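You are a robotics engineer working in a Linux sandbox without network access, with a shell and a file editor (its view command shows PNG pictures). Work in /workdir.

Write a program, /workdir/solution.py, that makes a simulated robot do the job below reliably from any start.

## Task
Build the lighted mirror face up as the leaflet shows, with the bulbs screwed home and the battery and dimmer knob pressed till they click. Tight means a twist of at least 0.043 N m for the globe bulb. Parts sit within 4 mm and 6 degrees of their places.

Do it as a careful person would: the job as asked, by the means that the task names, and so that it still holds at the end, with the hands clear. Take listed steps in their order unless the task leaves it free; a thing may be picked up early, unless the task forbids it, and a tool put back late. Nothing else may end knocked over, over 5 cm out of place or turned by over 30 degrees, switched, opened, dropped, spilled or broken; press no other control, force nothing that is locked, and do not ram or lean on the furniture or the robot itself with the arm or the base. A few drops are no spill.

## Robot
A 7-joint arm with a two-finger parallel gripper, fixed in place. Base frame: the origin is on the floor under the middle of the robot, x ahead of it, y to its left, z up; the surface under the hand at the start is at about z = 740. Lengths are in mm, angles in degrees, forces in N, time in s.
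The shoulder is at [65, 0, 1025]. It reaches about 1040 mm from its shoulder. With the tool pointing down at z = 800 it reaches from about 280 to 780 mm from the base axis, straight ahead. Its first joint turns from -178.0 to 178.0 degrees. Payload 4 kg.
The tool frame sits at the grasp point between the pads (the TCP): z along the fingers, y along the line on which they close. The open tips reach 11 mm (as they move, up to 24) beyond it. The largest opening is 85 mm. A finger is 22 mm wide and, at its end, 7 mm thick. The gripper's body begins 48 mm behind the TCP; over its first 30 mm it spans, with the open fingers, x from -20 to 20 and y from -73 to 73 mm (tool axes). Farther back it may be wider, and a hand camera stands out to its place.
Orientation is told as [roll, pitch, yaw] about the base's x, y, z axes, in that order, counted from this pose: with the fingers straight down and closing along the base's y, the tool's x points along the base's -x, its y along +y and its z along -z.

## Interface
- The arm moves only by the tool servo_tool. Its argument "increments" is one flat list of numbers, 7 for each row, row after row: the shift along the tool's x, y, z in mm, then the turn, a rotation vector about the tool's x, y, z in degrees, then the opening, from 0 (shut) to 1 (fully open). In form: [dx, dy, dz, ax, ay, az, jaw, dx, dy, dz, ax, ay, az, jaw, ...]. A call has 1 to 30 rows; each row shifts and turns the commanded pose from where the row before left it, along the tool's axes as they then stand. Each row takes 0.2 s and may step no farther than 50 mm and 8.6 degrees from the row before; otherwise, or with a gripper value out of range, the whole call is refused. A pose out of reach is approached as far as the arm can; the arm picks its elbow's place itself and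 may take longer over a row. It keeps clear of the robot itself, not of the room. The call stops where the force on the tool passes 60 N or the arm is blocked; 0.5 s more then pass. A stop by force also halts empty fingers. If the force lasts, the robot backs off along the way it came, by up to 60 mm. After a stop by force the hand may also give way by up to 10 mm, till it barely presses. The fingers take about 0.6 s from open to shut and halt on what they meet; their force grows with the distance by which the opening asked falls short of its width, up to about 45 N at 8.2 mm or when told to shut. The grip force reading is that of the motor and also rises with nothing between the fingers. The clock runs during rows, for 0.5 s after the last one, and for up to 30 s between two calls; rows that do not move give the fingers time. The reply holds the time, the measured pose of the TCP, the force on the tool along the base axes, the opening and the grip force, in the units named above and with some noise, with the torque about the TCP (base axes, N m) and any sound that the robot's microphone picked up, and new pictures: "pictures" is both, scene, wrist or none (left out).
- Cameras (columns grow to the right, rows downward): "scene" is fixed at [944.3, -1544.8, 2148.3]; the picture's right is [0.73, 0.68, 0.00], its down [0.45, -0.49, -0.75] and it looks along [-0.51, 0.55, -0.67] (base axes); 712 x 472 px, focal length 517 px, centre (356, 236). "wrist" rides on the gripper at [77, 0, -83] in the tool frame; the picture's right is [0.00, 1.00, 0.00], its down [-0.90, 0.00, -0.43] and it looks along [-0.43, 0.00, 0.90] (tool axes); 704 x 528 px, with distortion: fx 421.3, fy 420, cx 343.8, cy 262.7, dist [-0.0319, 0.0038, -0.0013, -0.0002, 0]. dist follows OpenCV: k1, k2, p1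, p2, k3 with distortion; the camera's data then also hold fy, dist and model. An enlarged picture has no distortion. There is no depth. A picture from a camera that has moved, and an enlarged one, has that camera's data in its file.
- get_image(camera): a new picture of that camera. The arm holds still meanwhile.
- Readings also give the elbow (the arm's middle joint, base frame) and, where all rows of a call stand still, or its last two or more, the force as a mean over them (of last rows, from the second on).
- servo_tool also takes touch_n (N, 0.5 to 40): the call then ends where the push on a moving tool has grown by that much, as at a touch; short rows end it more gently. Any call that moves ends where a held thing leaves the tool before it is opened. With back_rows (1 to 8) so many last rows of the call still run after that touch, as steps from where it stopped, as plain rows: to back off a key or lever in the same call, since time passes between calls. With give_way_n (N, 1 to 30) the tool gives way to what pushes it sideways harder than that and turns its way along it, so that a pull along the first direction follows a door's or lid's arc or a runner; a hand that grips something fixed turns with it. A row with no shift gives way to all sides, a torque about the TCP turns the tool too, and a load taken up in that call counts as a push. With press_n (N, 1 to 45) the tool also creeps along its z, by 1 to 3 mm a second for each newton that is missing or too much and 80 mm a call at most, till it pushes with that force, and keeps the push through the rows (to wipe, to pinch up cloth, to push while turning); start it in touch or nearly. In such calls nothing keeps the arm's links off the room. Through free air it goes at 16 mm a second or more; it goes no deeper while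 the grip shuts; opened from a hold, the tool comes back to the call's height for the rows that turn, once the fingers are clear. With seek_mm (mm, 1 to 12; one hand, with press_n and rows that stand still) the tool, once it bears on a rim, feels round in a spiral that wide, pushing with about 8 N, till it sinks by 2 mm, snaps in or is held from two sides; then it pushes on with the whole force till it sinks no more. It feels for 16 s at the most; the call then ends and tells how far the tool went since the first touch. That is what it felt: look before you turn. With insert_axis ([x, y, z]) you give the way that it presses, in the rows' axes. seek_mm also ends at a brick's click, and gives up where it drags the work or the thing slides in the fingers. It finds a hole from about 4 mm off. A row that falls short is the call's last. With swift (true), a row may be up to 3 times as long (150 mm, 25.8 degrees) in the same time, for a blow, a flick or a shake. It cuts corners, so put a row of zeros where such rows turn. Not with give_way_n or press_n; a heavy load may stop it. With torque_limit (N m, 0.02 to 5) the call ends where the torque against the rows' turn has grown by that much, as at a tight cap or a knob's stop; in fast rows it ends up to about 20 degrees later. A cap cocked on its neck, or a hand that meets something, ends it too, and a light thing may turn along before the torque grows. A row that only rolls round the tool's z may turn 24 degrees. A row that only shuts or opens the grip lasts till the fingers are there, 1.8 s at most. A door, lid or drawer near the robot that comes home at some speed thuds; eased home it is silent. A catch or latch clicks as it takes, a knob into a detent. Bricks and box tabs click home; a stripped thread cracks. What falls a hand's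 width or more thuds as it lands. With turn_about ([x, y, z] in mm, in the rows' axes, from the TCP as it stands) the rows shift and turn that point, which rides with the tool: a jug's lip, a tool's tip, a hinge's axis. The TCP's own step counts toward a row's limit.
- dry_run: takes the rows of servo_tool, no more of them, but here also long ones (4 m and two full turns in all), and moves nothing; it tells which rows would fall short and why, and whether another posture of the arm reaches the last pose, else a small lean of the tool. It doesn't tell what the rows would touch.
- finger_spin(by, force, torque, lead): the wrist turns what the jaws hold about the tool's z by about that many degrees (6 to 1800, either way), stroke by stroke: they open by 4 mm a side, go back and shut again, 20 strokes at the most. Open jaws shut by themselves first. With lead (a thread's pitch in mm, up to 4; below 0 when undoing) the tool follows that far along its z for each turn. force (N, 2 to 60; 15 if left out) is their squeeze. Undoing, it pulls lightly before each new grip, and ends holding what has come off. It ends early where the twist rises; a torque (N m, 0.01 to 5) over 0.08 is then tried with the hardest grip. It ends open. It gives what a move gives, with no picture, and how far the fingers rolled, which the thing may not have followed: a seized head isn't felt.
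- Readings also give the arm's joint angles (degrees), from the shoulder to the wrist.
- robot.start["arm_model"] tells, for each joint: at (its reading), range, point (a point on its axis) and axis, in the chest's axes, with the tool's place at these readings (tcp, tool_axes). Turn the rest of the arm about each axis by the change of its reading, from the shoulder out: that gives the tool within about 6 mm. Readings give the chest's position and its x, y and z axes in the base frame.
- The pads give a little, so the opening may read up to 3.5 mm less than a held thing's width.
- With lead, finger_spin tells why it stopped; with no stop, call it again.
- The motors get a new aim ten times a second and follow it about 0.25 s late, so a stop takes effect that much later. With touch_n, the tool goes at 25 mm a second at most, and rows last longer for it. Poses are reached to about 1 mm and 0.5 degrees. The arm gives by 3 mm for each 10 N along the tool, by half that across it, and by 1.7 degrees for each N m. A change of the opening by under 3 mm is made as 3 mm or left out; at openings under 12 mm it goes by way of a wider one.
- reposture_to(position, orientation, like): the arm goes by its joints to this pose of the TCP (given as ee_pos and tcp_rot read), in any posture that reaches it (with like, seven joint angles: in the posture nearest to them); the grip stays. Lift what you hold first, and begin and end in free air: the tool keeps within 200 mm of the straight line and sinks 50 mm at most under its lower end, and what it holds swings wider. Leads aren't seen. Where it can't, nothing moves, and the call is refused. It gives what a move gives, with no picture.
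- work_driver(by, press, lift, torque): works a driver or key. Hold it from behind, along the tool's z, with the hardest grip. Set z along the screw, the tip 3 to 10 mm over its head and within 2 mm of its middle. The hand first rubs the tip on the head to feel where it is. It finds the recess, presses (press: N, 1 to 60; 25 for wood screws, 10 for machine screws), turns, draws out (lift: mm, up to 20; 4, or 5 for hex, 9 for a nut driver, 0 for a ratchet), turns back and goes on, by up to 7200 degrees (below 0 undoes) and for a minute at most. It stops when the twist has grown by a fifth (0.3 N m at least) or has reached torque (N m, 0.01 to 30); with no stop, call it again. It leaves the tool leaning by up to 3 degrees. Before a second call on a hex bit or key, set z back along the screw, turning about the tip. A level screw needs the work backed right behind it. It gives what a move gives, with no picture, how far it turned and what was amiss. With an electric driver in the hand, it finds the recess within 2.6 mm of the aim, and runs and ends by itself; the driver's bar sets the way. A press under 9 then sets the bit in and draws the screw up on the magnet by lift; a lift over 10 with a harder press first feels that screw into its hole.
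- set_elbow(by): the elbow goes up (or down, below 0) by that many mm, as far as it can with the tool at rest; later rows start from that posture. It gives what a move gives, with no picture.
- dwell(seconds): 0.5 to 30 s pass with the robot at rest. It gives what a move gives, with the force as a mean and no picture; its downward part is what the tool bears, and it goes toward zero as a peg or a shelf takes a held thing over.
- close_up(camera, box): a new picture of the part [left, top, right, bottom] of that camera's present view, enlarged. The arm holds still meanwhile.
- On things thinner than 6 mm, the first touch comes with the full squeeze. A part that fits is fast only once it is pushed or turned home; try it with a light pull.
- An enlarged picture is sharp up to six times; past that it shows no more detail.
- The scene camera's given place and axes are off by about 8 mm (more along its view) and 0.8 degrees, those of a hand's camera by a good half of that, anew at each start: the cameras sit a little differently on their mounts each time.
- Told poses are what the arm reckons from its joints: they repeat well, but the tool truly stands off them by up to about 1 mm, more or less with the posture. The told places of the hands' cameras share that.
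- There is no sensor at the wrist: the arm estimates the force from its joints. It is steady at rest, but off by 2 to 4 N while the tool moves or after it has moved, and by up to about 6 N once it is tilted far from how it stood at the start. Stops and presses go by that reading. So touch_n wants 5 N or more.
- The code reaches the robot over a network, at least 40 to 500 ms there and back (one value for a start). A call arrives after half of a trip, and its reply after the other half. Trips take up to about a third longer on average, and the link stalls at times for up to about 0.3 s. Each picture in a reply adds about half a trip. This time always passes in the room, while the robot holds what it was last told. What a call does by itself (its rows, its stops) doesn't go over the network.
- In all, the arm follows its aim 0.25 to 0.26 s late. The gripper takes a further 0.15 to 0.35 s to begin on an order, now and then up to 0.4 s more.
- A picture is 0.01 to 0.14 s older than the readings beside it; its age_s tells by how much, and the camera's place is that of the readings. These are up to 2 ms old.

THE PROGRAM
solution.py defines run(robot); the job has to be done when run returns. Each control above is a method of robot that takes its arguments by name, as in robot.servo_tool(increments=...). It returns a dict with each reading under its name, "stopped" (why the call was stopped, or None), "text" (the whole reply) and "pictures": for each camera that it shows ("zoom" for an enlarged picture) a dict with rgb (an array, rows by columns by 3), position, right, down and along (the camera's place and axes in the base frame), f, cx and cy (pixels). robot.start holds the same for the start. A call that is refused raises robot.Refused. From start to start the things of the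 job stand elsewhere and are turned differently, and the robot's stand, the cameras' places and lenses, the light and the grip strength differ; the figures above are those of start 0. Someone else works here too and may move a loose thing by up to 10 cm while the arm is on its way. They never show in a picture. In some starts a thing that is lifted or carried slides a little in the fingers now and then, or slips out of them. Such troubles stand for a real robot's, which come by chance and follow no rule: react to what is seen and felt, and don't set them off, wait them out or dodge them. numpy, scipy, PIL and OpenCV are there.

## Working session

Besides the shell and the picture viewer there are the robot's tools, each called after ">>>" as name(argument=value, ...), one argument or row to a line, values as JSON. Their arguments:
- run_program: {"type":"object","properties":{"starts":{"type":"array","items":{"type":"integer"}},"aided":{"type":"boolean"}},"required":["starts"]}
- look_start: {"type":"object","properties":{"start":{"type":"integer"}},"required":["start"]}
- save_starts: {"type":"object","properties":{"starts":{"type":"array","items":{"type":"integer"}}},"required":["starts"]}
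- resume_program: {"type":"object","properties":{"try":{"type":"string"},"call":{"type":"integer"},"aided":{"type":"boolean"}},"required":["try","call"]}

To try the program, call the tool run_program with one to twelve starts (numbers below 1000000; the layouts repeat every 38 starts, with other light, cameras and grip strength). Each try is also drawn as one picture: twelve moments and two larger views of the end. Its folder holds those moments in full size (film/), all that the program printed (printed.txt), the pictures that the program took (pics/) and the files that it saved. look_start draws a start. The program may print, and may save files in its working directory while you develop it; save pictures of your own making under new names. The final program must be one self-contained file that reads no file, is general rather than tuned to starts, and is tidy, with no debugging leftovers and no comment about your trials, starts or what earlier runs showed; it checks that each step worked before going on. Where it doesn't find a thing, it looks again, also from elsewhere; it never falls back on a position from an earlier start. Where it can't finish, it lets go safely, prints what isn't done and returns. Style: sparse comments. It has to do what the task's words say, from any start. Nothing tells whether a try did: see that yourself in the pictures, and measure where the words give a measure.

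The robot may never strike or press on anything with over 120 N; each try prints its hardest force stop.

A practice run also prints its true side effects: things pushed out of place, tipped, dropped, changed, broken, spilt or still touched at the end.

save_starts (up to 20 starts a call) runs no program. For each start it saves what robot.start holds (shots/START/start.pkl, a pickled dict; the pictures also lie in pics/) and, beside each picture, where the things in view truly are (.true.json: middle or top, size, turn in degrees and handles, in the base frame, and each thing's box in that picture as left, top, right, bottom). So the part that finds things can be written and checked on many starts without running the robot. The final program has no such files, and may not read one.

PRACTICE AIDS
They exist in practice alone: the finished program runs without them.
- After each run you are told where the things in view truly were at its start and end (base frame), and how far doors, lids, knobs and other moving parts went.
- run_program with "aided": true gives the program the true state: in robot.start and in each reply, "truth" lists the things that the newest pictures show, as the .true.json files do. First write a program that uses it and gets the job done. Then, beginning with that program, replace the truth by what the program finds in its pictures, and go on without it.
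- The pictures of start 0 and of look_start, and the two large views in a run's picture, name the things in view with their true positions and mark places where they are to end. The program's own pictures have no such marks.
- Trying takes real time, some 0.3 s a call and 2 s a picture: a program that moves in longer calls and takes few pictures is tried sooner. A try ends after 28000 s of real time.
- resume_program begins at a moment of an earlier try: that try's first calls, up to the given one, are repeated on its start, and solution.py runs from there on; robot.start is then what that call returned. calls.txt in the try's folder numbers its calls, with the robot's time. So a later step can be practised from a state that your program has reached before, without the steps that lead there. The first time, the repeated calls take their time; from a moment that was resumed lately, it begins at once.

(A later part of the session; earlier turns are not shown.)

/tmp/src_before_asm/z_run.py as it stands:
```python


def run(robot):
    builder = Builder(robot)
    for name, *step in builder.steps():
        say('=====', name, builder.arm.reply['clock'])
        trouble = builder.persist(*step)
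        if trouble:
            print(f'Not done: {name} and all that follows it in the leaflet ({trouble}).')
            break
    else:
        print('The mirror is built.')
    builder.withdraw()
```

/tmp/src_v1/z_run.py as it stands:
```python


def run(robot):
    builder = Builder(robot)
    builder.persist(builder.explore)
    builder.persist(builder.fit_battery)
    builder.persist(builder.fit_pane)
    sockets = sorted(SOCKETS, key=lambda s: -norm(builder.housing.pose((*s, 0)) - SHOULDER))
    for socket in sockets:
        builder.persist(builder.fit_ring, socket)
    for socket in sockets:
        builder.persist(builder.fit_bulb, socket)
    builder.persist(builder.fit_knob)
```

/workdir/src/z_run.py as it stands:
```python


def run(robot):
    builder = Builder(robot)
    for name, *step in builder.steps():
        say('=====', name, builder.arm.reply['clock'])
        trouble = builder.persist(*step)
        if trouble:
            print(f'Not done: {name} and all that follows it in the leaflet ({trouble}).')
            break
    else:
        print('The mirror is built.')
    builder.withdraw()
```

>>> run_program(
  starts=[22,20,35,7,2,33,24,0],
  aided=true,
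)

```text
start 22: the program ran to its end; ended at 1538 s after 612 calls; force stops 0; side effects: none; picture: runs/034_start22/film.png
truly, at the start (base frame, mm): mirror housing middle [365.0, 365.0, 777.0], turned -45.0 degrees; mirror pane middle [139.0, 556.0, 771.0], turned -45.0 degrees; trim ring middle [406.0, 41.0, 750.0], turned 153.0 degrees; trim ring middle [566.0, 33.0, 753.0], turned -152.0 degrees; trim ring middle [523.0, 86.0, 753.0], turned 53.0 degrees; trim ring middle [317.0, 128.0, 750.0], turned -129.0 degrees; trim ring middle [455.0, 163.0, 753.0], turned -46.0 degrees; trim ring middle [494.0, 40.0, 753.0], turned -45.0 degrees; battery pack middle [231.0, 288.0, 754.0], turned 41.0 degrees; globe bulb middle [355.0, 91.0, 756.0], turned 143.0 degrees; globe bulb middle [545.0, 185.0, 775.0], turned -45.0 degrees; globe bulb middle [595.0, 135.0, 775.0], turned -45.0 degrees; globe bulb middle [564.0, 315.0, 762.0], turned 160.0 degrees; globe bulb middle [595.0, 234.0, 775.0], turned -45.0 degrees; globe bulb middle [675.0, 162.0, 762.0], turned -152.0 degrees; black dimmer knob middle [108.0, 364.0, 754.0], turned -59.0 degrees
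truly, at the end (base frame, mm): mirror housing middle [366.0, 365.0, 777.0], turned -46.0 degrees; mirror pane middle [366.0, 366.0, 787.0], turned -46.0 degrees; trim ring middle [488.0, 337.0, 796.0], turned -73.0 degrees; trim ring middle [391.0, 242.0, 796.0], turned 27.0 degrees; trim ring middle [244.0, 393.0, 796.0], turned 142.0 degrees; trim ring middle [342.0, 488.0, 796.0], turned -135.0 degrees; trim ring middle [293.0, 440.0, 796.0], turned -32.0 degrees; trim ring middle [439.0, 290.0, 796.0], turned 59.0 degrees; globe bulb middle [341.0, 487.0, 821.0], turned -31.0 degrees; globe bulb middle [293.0, 440.0, 821.0], turned 46.0 degrees; globe bulb middle [439.0, 289.0, 821.0], turned 90.0 degrees; globe bulb middle [488.0, 337.0, 821.0], turned -19.0 degrees; globe bulb middle [244.0, 393.0, 821.0], turned 45.0 degrees; globe bulb middle [390.0, 242.0, 821.0], turned -63.0 degrees; black dimmer knob middle [313.0, 313.0, 797.0], turned 106.0 degrees; project board middle [340.0, 340.0, 755.0], turned -45.0 degrees
The mirror is built.

start 20: the program ran to its end; ended at 1436 s after 691 calls; force stops 0; side effects: none; picture: runs/034_start20/film.png
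truly, at the start (base frame, mm): mirror housing middle [330.0, 400.0, 777.0], turned -45.0 degrees; mirror pane middle [103.0, 591.0, 771.0], turned -45.0 degrees; trim ring middle [205.0, 291.0, 753.0], turned -32.0 degrees; trim ring middle [465.0, 182.0, 753.0], turned 20.0 degrees; trim ring middle [507.0, 124.0, 753.0], turned -45.0 degrees; trim ring middle [385.0, 221.0, 753.0], turned -6.0 degrees; trim ring middle [387.0, 105.0, 753.0], turned -161.0 degrees; trim ring middle [501.0, 51.0, 753.0], turned -58.0 degrees; battery pack middle [275.0, 186.0, 754.0], turned 30.0 degrees; globe bulb middle [576.0, 85.0, 762.0], turned -73.0 degrees; globe bulb middle [510.0, 220.0, 775.0], turned -45.0 degrees; globe bulb middle [559.0, 170.0, 775.0], turned -45.0 degrees; globe bulb middle [530.0, 395.0, 756.0], turned 36.0 degrees; globe bulb middle [559.0, 269.0, 775.0], turned -45.0 degrees; globe bulb middle [660.0, 309.0, 756.0], turned -61.0 degrees
truly, at the end (base frame, mm): mirror housing middle [330.0, 400.0, 777.0], turned -45.0 degrees; mirror pane middle [330.0, 402.0, 787.0], turned -45.0 degrees; trim ring middle [356.0, 278.0, 796.0], turned 113.0 degrees; trim ring middle [256.0, 475.0, 796.0], turned -156.0 degrees; trim ring middle [453.0, 374.0, 796.0], turned -161.0 degrees; trim ring middle [404.0, 326.0, 796.0], turned 106.0 degrees; globe bulb middle [256.0, 475.0, 821.0], turned 24.0 degrees; globe bulb middle [304.0, 523.0, 821.0], turned 96.0 degrees; globe bulb middle [453.0, 374.0, 821.0], turned -14.0 degrees; globe bulb middle [556.0, 370.0, 766.0], turned 45.0 degrees; globe bulb middle [404.0, 326.0, 821.0], turned -90.0 degrees; globe bulb middle [208.0, 427.0, 821.0], turned 57.0 degrees; mirror leaflet middle [530.0, 551.0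, 873.0], turned -45.0 degrees; project board middle [305.0, 376.0, 755.0], turned -45.0 degrees
Not done: bulb 6 and all that follows it in the leaflet (no way to take a bulb).

start 35: the program ran to its end; ended at 1421 s after 612 calls; force stops 0; side effects: none; picture: runs/034_start35/film.png
truly, at the start (base frame, mm): mirror housing middle [283.0, 450.0, 777.0], turned -46.0 degrees; mirror pane middle [61.0, 646.0, 771.0], turned -46.0 degrees; trim ring middle [376.0, 269.0, 753.0], turned 167.0 degrees; trim ring middle [407.0, 218.0, 753.0], turned -46.0 degrees; trim ring middle [454.0, 169.0, 753.0], turned -46.0 degrees; trim ring middle [304.0, 248.0, 753.0], turned 30.0 degrees; trim ring middle [358.0, 171.0, 753.0], turned -46.0 degrees; trim ring middle [405.0, 122.0, 753.0], turned -46.0 degrees; battery pack middle [190.0, 268.0, 753.0], turned -77.0 degrees; globe bulb middle [411.0, 316.0, 775.0], turned -46.0 degrees; globe bulb middle [525.0, 405.0, 756.0], turned 33.0 degrees; globe bulb middle [565.0, 220.0, 766.0], turned -118.0 degrees; globe bulb middle [635.0, 229.0, 762.0], turned -122.0 degrees; globe bulb middle [492.0, 115.0, 762.0], turned 4.0 degrees; globe bulb middle [572.0, 362.0, 756.0], turned 37.0 degrees; black dimmer knob middle [257.0, 273.0, 754.0], turned 152.0 degrees
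truly, at the end (base frame, mm): mirror housing middle [283.0, 450.0, 777.0], turned -46.0 degrees; mirror pane middle [284.0, 452.0, 787.0], turned -46.0 degrees; trim ring middle [356.0, 374.0, 796.0], turned -177.0 degrees; trim ring middle [162.0, 480.0, 796.0], turned -16.0 degrees; trim ring middle [308.0, 328.0, 796.0], turned 134.0 degrees; trim ring middle [260.0, 573.0, 796.0], turned -1.0 degrees; trim ring middle [212.0, 526.0, 796.0], turned -18.0 degrees; trim ring middle [405.0, 422.0, 796.0], turned -2.0 degrees; globe bulb middle [211.0, 526.0, 821.0], turned 119.0 degrees; globe bulb middle [356.0, 374.0, 821.0], turned -121.0 degrees; globe bulb middle [405.0, 421.0, 821.0], turned -112.0 degrees; globe bulb middle [162.0, 479.0, 821.0], turned -88.0 degrees; globe bulb middle [260.0, 573.0, 821.0], turned 43.0 degrees; globe bulb middle [307.0, 327.0, 821.0], turned -62.0 degrees; black dimmer knob middle [230.0, 399.0, 797.0], turned -164.0 degrees; project board middle [258.0, 426.0, 755.0], turned -46.0 degrees
The mirror is built.

start 7: the program ran to its end; ended at 1328 s after 456 calls; force stops 0; side effects: none; picture: runs/034_start7/film.png
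truly, at the start (base frame, mm): mirror housing middle [383.0, 476.0, 777.0], turned -44.0 degrees; mirror pane middle [154.0, 663.0, 771.0], turned -44.0 degrees; trim ring middle [370.0, 296.0, 753.0], turned 24.0 degrees; trim ring middle [512.0, 270.0, 753.0], turned 149.0 degrees; trim ring middle [577.0, 190.0, 753.0], turned 125.0 degrees; trim ring middle [489.0, 94.0, 750.0], turned -22.0 degrees; trim ring middle [469.0, 201.0, 753.0], turned -44.0 degrees; trim ring middle [518.0, 154.0, 753.0], turned -44.0 degrees; battery pack middle [225.0, 379.0, 754.0], turned 15.0 degrees; globe bulb middle [516.0, 347.0, 775.0], turned -44.0 degrees; globe bulb middle [566.0, 299.0, 775.0], turned -44.0 degrees; globe bulb middle [645.0, 225.0, 766.0], turned -101.0 degrees; globe bulb middle [758.0, 337.0, 756.0], turned 19.0 degrees; globe bulb middle [671.0, 378.0, 765.0], turned 23.0 degrees; globe bulb middle [665.0, 300.0, 775.0], turned -44.0 degrees; black dimmer knob middle [145.0, 459.0, 754.0], turned -64.0 degrees
truly, at the end (base frame, mm): mirror housing middle [384.0, 476.0, 777.0], turned -44.0 degrees; mirror pane middle [384.0, 477.0, 787.0], turned -44.0 degrees; trim ring middle [357.0, 598.0, 796.0], turned -51.0 degrees; trim ring middle [262.0, 501.0, 796.0], turned -100.0 degrees; trim ring middle [412.0, 354.0, 796.0], turned 136.0 degrees; trim ring middle [508.0, 452.0, 796.0], turned -65.0 degrees; trim ring middle [310.0, 550.0, 796.0], turned -15.0 degrees; trim ring middle [459.0, 403.0, 796.0], turned 111.0 degrees; globe bulb middle [357.0, 598.0, 821.0], turned -72.0 degrees; globe bulb middle [507.0, 452.0, 821.0], turned 4.0 degrees; globe bulb middle [262.0, 501.0, 821.0], turned -17.0 degrees; globe bulb middle [460.0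, 403.0, 821.0], turned -45.0 degrees; globe bulb middle [412.0, 354.0, 821.0], turned -24.0 degrees; globe bulb middle [309.0, 550.0, 821.0], turned -72.0 degrees; black dimmer knob middle [333.0, 423.0, 797.0], turned 98.0 degrees; project board middle [359.0, 451.0, 755.0], turned -44.0 degrees
The mirror is built.

start 2: the program ran to its end; ended at 1400 s after 476 calls; force stops 0; side effects: none; picture: runs/034_start2/film.png
truly, at the start (base frame, mm): mirror housing middle [365.0, 506.0, 777.0], turned -45.0 degrees; mirror pane middle [139.0, 697.0, 771.0], turned -45.0 degrees; trim ring middle [671.0, 233.0, 753.0], turned 86.0 degrees; trim ring middle [494.0, 278.0, 753.0], turned -45.0 degrees; trim ring middle [573.0, 221.0, 753.0], turned 122.0 degrees; trim ring middle [434.0, 149.0, 747.0], turned 71.0 degrees; trim ring middle [397.0, 242.0, 753.0], turned 48.0 degrees; trim ring middle [543.0, 157.0, 753.0], turned -136.0 degrees; battery pack middle [334.0, 280.0, 754.0], turned -122.0 degrees; globe bulb middle [424.0, 364.0, 762.0], turned -135.0 degrees; globe bulb middle [487.0, 202.0, 762.0], turned 122.0 degrees; globe bulb middle [595.0, 276.0, 775.0], turned -45.0 degrees; globe bulb middle [701.0, 389.0, 756.0], turned -64.0 degrees; globe bulb middle [595.0, 375.0, 775.0], turned -45.0 degrees; globe bulb middle [644.0, 326.0, 775.0], turned -45.0 degrees; black dimmer knob middle [131.0, 513.0, 754.0], turned 4.0 degrees
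truly, at the end (base frame, mm): mirror housing middle [365.0, 506.0, 777.0], turned -45.0 degrees; mirror pane middle [365.0, 507.0, 787.0], turned -46.0 degrees; trim ring middle [391.0, 384.0, 796.0], turned 102.0 degrees; trim ring middle [438.0, 432.0, 796.0], turned 120.0 degrees; trim ring middle [242.0, 532.0, 796.0], turned 77.0 degrees; trim ring middle [338.0, 628.0, 796.0], turned 146.0 degrees; trim ring middle [487.0, 479.0, 796.0], turned -131.0 degrees; trim ring middle [291.0, 581.0, 796.0], turned 74.0 degrees; globe bulb middle [487.0, 480.0, 821.0], turned 148.0 degrees; globe bulb middle [339.0, 628.0, 821.0], turned -17.0 degrees; globe bulb middle [291.0, 580.0, 821.0], turned -14.0 degrees; globe bulb middle [391.0, 384.0, 821.0], turned 7.0 degrees; globe bulb middle [439.0, 432.0, 821.0], turned 61.0 degrees; globe bulb middle [243.0, 532.0, 821.0], turned 1.0 degrees; black dimmer knob middle [312.0, 454.0, 797.0], turned 169.0 degrees; project board middle [340.0, 482.0, 755.0], turned -45.0 degrees
The mirror is built.

start 33: the program ran to its end; ended at 1772 s after 597 calls; force stops 0; side effects: none; picture: runs/034_start33/film.png
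truly, at the start (base frame, mm): mirror housing middle [400.0, 471.0, 777.0], turned -45.0 degrees; mirror pane middle [174.0, 662.0, 771.0], turned -45.0 degrees; trim ring middle [482.0, 291.0, 753.0], turned -45.0 degrees; trim ring middle [689.0, 227.0, 753.0], turned 169.0 degrees; trim ring middle [596.0, 131.0, 753.0], turned 153.0 degrees; trim ring middle [411.0, 174.0, 750.0], turned 151.0 degrees; trim ring middle [501.0, 192.0, 753.0], turned 113.0 degrees; trim ring middle [530.0, 146.0, 753.0], turned -45.0 degrees; battery pack middle [378.0, 256.0, 754.0], turned -28.0 degrees; globe bulb middle [531.0, 340.0, 775.0], turned -45.0 degrees; globe bulb middle [581.0, 291.0, 775.0], turned -45.0 degrees; globe bulb middle [593.0, 218.0, 766.0], turned -100.0 degrees; globe bulb middle [544.0, 403.0, 765.0], turned 131.0 degrees; globe bulb middle [668.0, 441.0, 756.0], turned -61.0 degrees; globe bulb middle [807.0, 257.0, 757.0], turned 129.0 degrees; project board middle [375.0, 446.0, 755.0], turned -45.0 degrees
truly, at the end (base frame, mm): mirror housing middle [400.0, 470.0, 777.0], turned -46.0 degrees; mirror pane middle [400.0, 471.0, 787.0], turned -46.0 degrees; trim ring middle [474.0, 395.0, 796.0], turned -60.0 degrees; trim ring middle [425.0, 347.0, 796.0], turned -11.0 degrees; trim ring middle [277.0, 497.0, 796.0], turned -12.0 degrees; trim ring middle [375.0, 592.0, 796.0], turned -105.0 degrees; trim ring middle [522.0, 442.0, 796.0], turned 114.0 degrees; trim ring middle [326.0, 545.0, 796.0], turned 75.0 degrees; globe bulb middle [522.0, 443.0, 821.0], turned 89.0 degrees; globe bulb middle [326.0, 545.0, 821.0], turned -14.0 degrees; globe bulb middle [473.0, 395.0, 821.0], turned -84.0 degrees; globe bulb middle [375.0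, 592.0, 821.0], turned -146.0 degrees; globe bulb middle [278.0, 497.0, 821.0], turned -63.0 degrees; globe bulb middle [425.0, 347.0, 821.0], turned 93.0 degrees; black dimmer knob middle [347.0, 418.0, 797.0], turned -109.0 degrees; project board middle [376.0, 446.0, 755.0], turned -45.0 degrees
The mirror is built.

start 24: the program ran to its end; ended at 1466 s after 634 calls; force stops 0; side effects: none; picture: runs/034_start24/film.png
truly, at the start (base frame, mm): mirror housing middle [388.0, 630.0, 777.0], turned -46.0 degrees; mirror pane middle [164.0, 823.0, 771.0], turned -46.0 degrees; trim ring middle [690.0, 351.0, 753.0], turned -72.0 degrees; trim ring middle [488.0, 416.0, 753.0], turned 148.0 degrees; trim ring middle [537.0, 338.0, 753.0], turned 54.0 degrees; trim ring middle [328.0, 457.0, 753.0], turned 170.0 degrees; trim ring middle [466.0, 352.0, 753.0], turned -46.0 degrees; trim ring middle [532.0, 255.0, 753.0], turned -168.0 degrees; battery pack middle [272.0, 526.0, 754.0], turned 74.0 degrees; globe bulb middle [465.0, 485.0, 762.0], turned 99.0 degrees; globe bulb middle [566.0, 447.0, 775.0], turned -46.0 degrees; globe bulb middle [615.0, 397.0, 775.0], turned -46.0 degrees; globe bulb middle [749.0, 570.0, 756.0], turned -69.0 degrees; globe bulb middle [616.0, 496.0, 775.0], turned -46.0 degrees; globe bulb middle [611.0, 326.0, 762.0], turned 27.0 degrees; black dimmer knob middle [180.0, 597.0, 754.0], turned -87.0 degrees
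truly, at the end (base frame, mm): mirror housing middle [388.0, 629.0, 777.0], turned -46.0 degrees; mirror pane middle [388.0, 630.0, 787.0], turned -46.0 degrees; trim ring middle [413.0, 506.0, 796.0], turned 123.0 degrees; trim ring middle [461.0, 554.0, 796.0], turned -47.0 degrees; trim ring middle [266.0, 657.0, 796.0], turned 85.0 degrees; trim ring middle [315.0, 704.0, 796.0], turned 172.0 degrees; trim ring middle [510.0, 601.0, 796.0], turned -61.0 degrees; trim ring middle [364.0, 751.0, 796.0], turned -19.0 degrees; globe bulb middle [364.0, 751.0, 821.0], turned -92.0 degrees; globe bulb middle [315.0, 704.0, 821.0], turned 35.0 degrees; globe bulb middle [266.0, 657.0, 821.0], turned 105.0 degrees; globe bulb middle [413.0, 506.0, 821.0], turned 146.0 degrees; globe bulb middle [462.0, 554.0, 821.0], turned -15.0 degrees; globe bulb middle [510.0, 601.0, 821.0], turned 172.0 degrees; black dimmer knob middle [335.0, 577.0, 797.0], turned 92.0 degrees; project board middle [363.0, 605.0, 755.0], turned -46.0 degrees
The mirror is built.

start 0: the program ran to its end; ended at 1325 s after 461 calls; force stops 0; side effects: none; picture: runs/034_start0/film.png
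truly, at the start (base frame, mm): mirror housing middle [330.0, 542.0, 777.0], turned -45.0 degrees; mirror pane middle [103.0, 733.0, 771.0], turned -45.0 degrees; trim ring middle [492.0, 151.0, 753.0], turned -11.0 degrees; trim ring middle [428.0, 340.0, 753.0], turned 18.0 degrees; trim ring middle [505.0, 232.0, 753.0], turned 43.0 degrees; trim ring middle [327.0, 339.0, 753.0], turned -105.0 degrees; trim ring middle [429.0, 226.0, 753.0], turned -78.0 degrees; trim ring middle [569.0, 250.0, 753.0], turned -136.0 degrees; battery pack middle [217.0, 386.0, 754.0], turned 179.0 degrees; globe bulb middle [460.0, 411.0, 775.0], turned -45.0 degrees; globe bulb middle [510.0, 361.0, 775.0], turned -45.0 degrees; globe bulb middle [559.0, 312.0, 775.0], turned -45.0 degrees; globe bulb middle [592.0, 484.0, 756.0], turned 76.0 degrees; globe bulb middle [559.0, 411.0, 775.0], turned -45.0 degrees; globe bulb middle [655.0, 348.0, 762.0], turned 24.0 degrees; black dimmer knob middle [76.0, 518.0, 751.0], turned -99.0 degrees
truly, at the end (base frame, mm): mirror housing middle [329.0, 542.0, 777.0], turned -45.0 degrees; mirror pane middle [329.0, 543.0, 787.0], turned -46.0 degrees; trim ring middle [256.0, 617.0, 796.0], turned 19.0 degrees; trim ring middle [207.0, 569.0, 796.0], turned 167.0 degrees; trim ring middle [404.0, 468.0, 796.0], turned -122.0 degrees; trim ring middle [303.0, 665.0, 796.0], turned 30.0 degrees; trim ring middle [452.0, 516.0, 796.0], turned -47.0 degrees; trim ring middle [355.0, 420.0, 796.0], turned -2.0 degrees; globe bulb middle [303.0, 664.0, 821.0], turned 121.0 degrees; globe bulb middle [451.0, 515.0, 821.0], turned -89.0 degrees; globe bulb middle [255.0, 617.0, 821.0], turned 92.0 degrees; globe bulb middle [355.0,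 420.0, 821.0], turned 27.0 degrees; globe bulb middle [207.0, 569.0, 821.0], turned -44.0 degrees; globe bulb middle [403.0, 468.0, 821.0], turned 116.0 degrees; black dimmer knob middle [277.0, 490.0, 797.0], turned -84.0 degrees; project board middle [305.0, 517.0, 755.0], turned -45.0 degrees
The mirror is built.
```

```bash
cd /workdir
cat > dev/inc.sh <<'E'
#!/bin/bash
for d in /workdir/runs/${1}_start${2:-*}; do echo "== $(basename $d) $(tail -1 $d/log.txt | cut -c1-40)"
grep -E "TROUBLE|SOUGHT|REACH|REFUSED|probe|pane plan|drag |gone|cocked|HEARD|STOPPED" $d/log.txt | grep -v "heard: snap'\]$" | grep -v "STOPPED stopped in row [0-9]*: it sank" | sed 's/stopped in row [0-9]*: //; s/; the commanded pose is now the measured one//' | cut -c1-150 | awk '{k=$0; sub(/^\[[0-9]+\] /,"",k); if (k!=p) print; p=k}' | head -${3:-25}; done
E
chmod +x dev/inc.sh; dev/inc.sh 034
```

```text
== 034_start0 [461] real time 2766.26 cpu 102.09
[72] pane plan -30 15
[83] probe 0.48 [-0.17 -0.45 -0.02] [-0.44 -0.2   0.15]
[425] SOUGHT [ 0.23  0.26 -0.19] None
== 034_start2 [476] real time 2812.39 cpu 115.45
[117] pane plan -30 15
[128] probe 0.15 [-0.09  0.01  0.12] [-0.27  0.7  -1.69]
== 034_start20 [691] real time 2854.04 cpu 234.91
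[226] pane plan -30 30
[237] probe 0.14 [ 0.08  0.1  -0.05] [ 0.33  0.34 -0.15]
[486] drag [110.     0.18  -0.04] 10.0
[497] TROUBLE fit_bulb the bulb is not where it was
[627] TROUBLE fit_bulb no way to take a bulb
== 034_start22 [612] real time 3151.94 cpu 113.64
[223] pane plan -30 36
[234] probe 0.38 [-0.35  0.13 -0.08] [-0.14  0.57 -0.71]
[344] TROUBLE install the ring is not where it was
[382] SOUGHT [1.06 1.64 1.25] it sank and bears again, or is held from two sides
[413] SOUGHT [ 0.65 -3.75 -6.76] it sank and bears again, or is held from two sides
[423] SOUGHT [ 3.37  1.78 -4.13] it sank and bears again, or is held from two sides
[433] SOUGHT [-2.07 -0.58 -1.08] it sank and bears again, or is held from two sides
[578] SOUGHT [-0.93  1.4  -0.86] it sank and bears again, or is held from two sides
== 034_start24 [634] real time 2980.59 cpu 112.58
[114] pane plan -30 15
[125] probe 0.39 [-0.32 -0.15  0.17] [ 0.7   0.68 -1.03]
[145] TROUBLE install the ring is not where it was
[283] STOPPED the torque grew by the amount asked
== 034_start33 [597] real time 3207.77 cpu 177.76
[76] drag [ 0.   90.   -0.01] 0.0
[101] drag [ 0.   70.   -0.01] 0.0
[154] pane plan -30 15
[165] probe 0.34 [-0.21 -0.15  0.22] [0.31 0.37 1.09]
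[337] SOUGHT [-0.66 -2.76 -1.94] it sank and bears again, or is held from two sides
[408] SOUGHT [-0.94 -2.02 -0.12] it sank and bears again, or is held from two sides
[451] drag [ 30.64 -25.71   0.03] 10.0
== 034_start35 [612] real time 2933.36 cpu 127.95
[114] pane plan -45 15
[125] probe 0.14 [-0.08 -0.02 -0.12] [-0.11 -0.15  0.7 ]
[145] TROUBLE install the ring is not where it was
[395] SOUGHT [ 0.09  2.14 -0.18] None
[577] SOUGHT [-0.12 -0.85 -0.03] it sank and bears again, or is held from two sides
== 034_start7 [456] real time 2746.29 cpu 101.15
[72] pane plan -30 15
[83] probe 0.14 [ 0.05  0.08 -0.1 ] [ 0.53  0.11 -0.69]
[420] SOUGHT [ 0.94 -0.21 -2.87] it sank and bears again, or is held from two sides
```

```bash
cd /workdir; sed -n '/^\[47[0-9]\]/,/^\[52[0-9]\]/p' runs/034_start20/log.txt | cut -c1-170 | head -30; echo; awk -F'[][]' '$2>=368 && $2<=440' runs/034_start22/log.txt | grep -v "firm\|spin\|level" | cut -c1-170
```

```text
[472] spin None 400.0 [404.8 326.7 845.8] 54.1
[473] spin None 400.0 [404.2 326.7 843.1] 54.1
[474] spin the twist at the wrist rose to the torque asked for 272.0 [404.4 326.3 842.4] 53.1
[475] spin the twist at the wrist rose to the torque asked for 2.0 [404.4 326.3 842.8] 54.5
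[477] in seat bulb@[106   0  90] t0/0 err[ 0.8 -0.1  1.4] 0.96 0.96 [ 0.32 -0.12  0.65]
[477] ===== bulb 5 977.7
[480] in seat ring@[-104  -67   57] t1/0 err[-0.2  0.8  1.1] 0.91 0.91 [0.05 0.11 1.45]
[480] shift bulb@[153 137  18] t69/68 err[ 0.8  0.9 -1.3]
[485] inspected bulb@[153 137  18] t70/68 err[ 0.7  0.8 -0.8]
[486] drag [110.     0.18  -0.04] 10.0
[489] cupped [ 0.63 -0.48  1.16] None [0.7, -0.5, 5.4]
[490] dragged [-0.74 -0.89  6.29] None [-1.3, 2.0, 1.3]
[497] found
[497] TROUBLE fit_bulb the bulb is not where it was
[501] in seat ring@[-104  -67   57] t1/0 err[-0.3  0.7  0.6] 0.93 0.93 [ 0.11 -0.    0.91]
[504] in seat bulb@[-105  -66   96] t0 0.22 0.22 [-0.33  0.74  6.57]
[509] track housing 0.57 [-0.39 -0.18 -0.02]
[509]    firm 0.59 [-0.32 -0.08 -0.01] housing@[ 1  0 46] t0/0 err[0.1 0.7 8.7] -45.26
[509] in seat bulb@[-106  -69   90] t0 0.17 0.17 [-1.17 -0.99  0.4 ]
[509] shift bulb@[302 176  19] t71/68 err[0.5 0.3 0.7]
[514] inspected bulb@[302 176  18] t65/68 err[ 0.4  0.5 -1.6]
[514] found
[517] pick bulb@[302 177  19] t67/68 err[ 1.   0.4 -0.4] 0.8 moved [ 0.74 -0.05  1.03] lean 68.0 jaw 52.6 roll 0.15 ease 35.99
[520] gripped 37.6 [-0.51  0.   14.65]

[369] pick bulb@[ 195 -204   18] t67/68 err[ 1.4 -1.4 -0.8] 0.88 moved [-0.57 -1.15 -0.64] lean 28.0 jaw 52.6 roll -34.88 ease 58.78
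[372] gripped 36.7 [-0.6   0.   14.94]
[376] in hand bulb@[-12  68 134] t0/8 err[1.4 0.6 1.1] [0.92 0.84] change [-3.53  0.    0.88] [-0.33  0.18  0.01]
[376] track housing 0.68 [ 0.58  0.02 -0.  ]
[378] in hand bulb@[-104   67  131] t0/8 err[1.5 0.9 0.9] [0.9  0.82] change [-0.31 -0.04  0.24] [ 0.  0. -0.]
[378] track housing 0.66 [ 0.36 -0.07  0.  ]
[380] entry [-0.24  0.04  0.05]
[381] lowered [ 0.86 -0.26  4.75] True [-2.0, -1.1, 1.6]
[382] STOPPED stopped in row 10: it sank and bears again, or is held from two sides; the commanded pose is now the measured one
[382] SOUGHT [1.06 1.64 1.25] stopped in row 10: it sank and bears again, or is held from two sides; the commanded pose is now the measured one
[385] in seat bulb@[-105   68   99] t0/0 err[ 1.  -0.5  1.5] 0.99 0.99 [-0.41  0.39  8.7 ]
[394] in seat bulb@[-104   68   90] t0/0 err[ 1.6 -1.1  1.2] 0.87 0.87 [0.43 0.39 0.39]
[394] ===== bulb 2 620.1
[397] in seat ring@[104  69  57] t0/0 err[ 1.1 -0.1  0.9] 0.88 0.88 [-1.34  0.69  0.6 ]
[400] pick bulb@[ 232 -140   25] t66/67 err[0.7 0.4 0.1] 0.95 moved [-0.04  0.17  0.71] lean 28.0 jaw 52.6 roll -66.64 ease 6.02
[403] gripped 37.3 [-0.07  0.    8.98]
[407] in hand bulb@[100  66 193] t3/3 err[ 1.   0.6 -0.8] [0.9  0.84] change [-1.71 -0.12  0.92] [1.38 1.8  0.  ]
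[407] track housing 0.52 [ 1.01  0.99 -0.02]
[409] in hand bulb@[106  69 129] t2/0 err[ 0.7 -0.1 -0.7] [0.86 0.78] change [-0.28  0.03  0.23] [-0.09  1.66 -0.  ]
[409] track housing 0.41 [-0.38  0.12 -0.04]
[411] entry [ 0.05 -0.25  0.04]
[412] lowered [-0.55  0.95  3.24] False [-3.6, -3.1, 5.7]
[413] STOPPED stopped in row 10: it sank and bears again, or is held from two sides; the commanded pose is now the measured one
[413] SOUGHT [ 0.65 -3.75 -6.76] stopped in row 10: it sank and bears again, or is held from two sides; the commanded pose is now the measured one
[417] in hand bulb@[105  66 200] t7/11 err[ 0.3 -0.4 -0.5] [0.27 0.71] change [-5.8  -0.08 -4.32] [-4.86 -5.38 -0.01]
[417] track housing 0.48 [-0.3  -0.91 -0.02]
[419] in hand bulb@[108  68 131] t2/4 err[-0.3  0.2 -0.2] [0.83 0.74] change [-0.03  0.1   0.05] [-1.05  0.63  0.  ]
[419] track housing 0.48 [-0.47 -0.12 -0.03]
[421] entry [-0.33  0.38  0.07]
[422] lowered [-0.43  0.18  2.87] True [-1.9, -0.5, 0.7]
[423] STOPPED stopped in row 10: it sank and bears again, or is held from two sides; the commanded pose is now the measured one
[423] SOUGHT [ 3.37  1.78 -4.13] stopped in row 10: it sank and bears again, or is held from two sides; the commanded pose is now the measured one
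[427] in hand bulb@[ 94  75 205] t18/18 err[ 0.8 -0.  -0.9] [0.18 0.73] change [ 0.1   0.04 -5.49] [  9.79 -15.63   0.15]
[427] track housing 0.56 [-0.18 -0.1  -0.01]
[429] in hand bulb@[108  69 131] t1/1 err[ 0.4  0.1 -0.3] [0.78 0.73] change [-0.3  -0.06  0.2 ] [0.92 0.69 0.  ]
[429] track housing 0.55 [-0.26 -0.08 -0.02]
[431] entry [ 0.33 -0.68 -0.48]
[432] lowered [-0.17  0.52  3.12] True [-3.3, 0.0, 1.6]
[433] STOPPED stopped in row 10: it sank and bears again, or is held from two sides; the commanded pose is now the measured one
[433] SOUGHT [-2.07 -0.58 -1.08] stopped in row 10: it sank and bears again, or is held from two sides; the commanded pose is now the measured one
[436] in seat bulb@[107  67  98] t0/0 err[ 1.2 -0.6  0.9] 0.93 0.93 [ 0.69 -1.57  7.66]
```

```bash
cd /workdir; cat dev/pics.py; python dev/pics.py 034_start20 3 0.7 480 482 494 496 502 504
```

```text
"""pics.py run cols scale idx... : tile wrist pictures of these call numbers"""
import pickle,sys,cv2,numpy as np
st,C=pickle.load(open(f'/workdir/runs/{sys.argv[1]}/calls.pkl','rb')); cols=int(sys.argv[2]); k=float(sys.argv[3]); ims=[]
for a in sys.argv[4:]:
    i=int(a)-1
    while not (C[i][2] and C[i][2].get('pictures')): i-=1
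    im=cv2.imdecode(list(C[i][2]['pictures'].values())[0]['rgb'],1)[:,:,::-1].copy(); im=cv2.resize(im,None,fx=k,fy=k,interpolation=cv2.INTER_AREA if k<1 else cv2.INTER_CUBIC)
    cv2.putText(im,str(i+1),(5,20),0,.7,(0,255,255),2); ims.append(im)
while len(ims)%cols: ims.append(ims[0]*0)
cv2.imwrite('/tmp/a.png',np.vstack([np.hstack(ims[i:i+cols]) for i in range(0,len(ims),cols)]))
```

View /tmp/a.png

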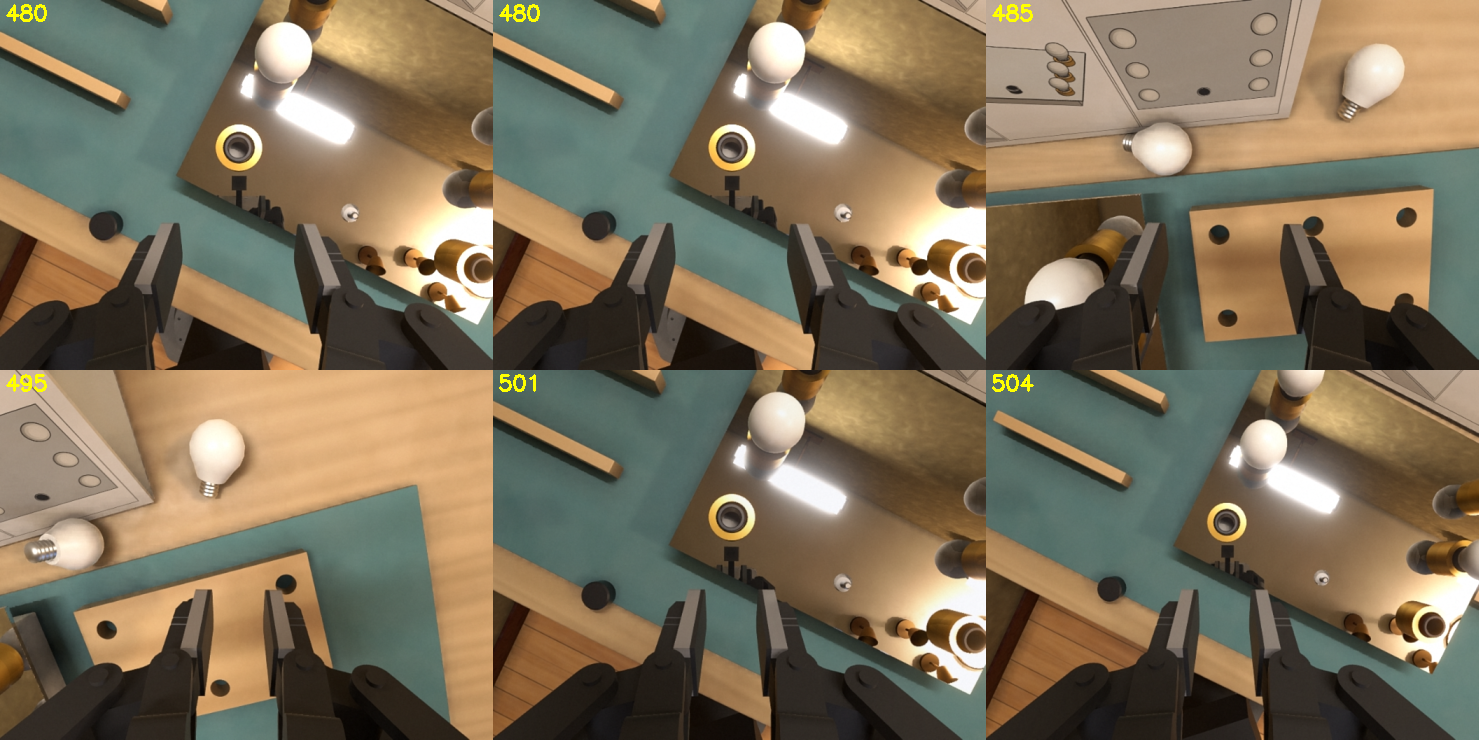

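```bash
cd /workdir; ls; wc -l src/*; cat mk.sh
```

```text
__pycache__
data
dev
mk.sh
pics
runs
sheet.py
shots
solution.py
src
start0
summ.py
tile.py
  178 src/a_geometry.py
  118 src/b_parts.py
  203 src/c_vision.py
   87 src/d_arm.py
  182 src/e_find.py
  237 src/f_bench.py
  275 src/g_handler.py
  404 src/h_builder.py
   13 src/z_run.py
 1697 total
#!/bin/bash
# mk.sh [main file] : debug build ; mk.sh final : clean build ; RES="021_start1 213" mk.sh : replays that log up to that call first
cd /workdir
if [ "$1" = final ]; then cat src/[a-z]_*.py | grep -v '^ *say(' > solution.py
else cat src/[a-y]_*.py ${1:-src/z_run.py} dev/debug.py > solution.py
[ -n "$RES" ] && echo "RESUME = ('${RES% *}', ${RES#* })" >> solution.py
fi
python -m py_compile solution.py
```

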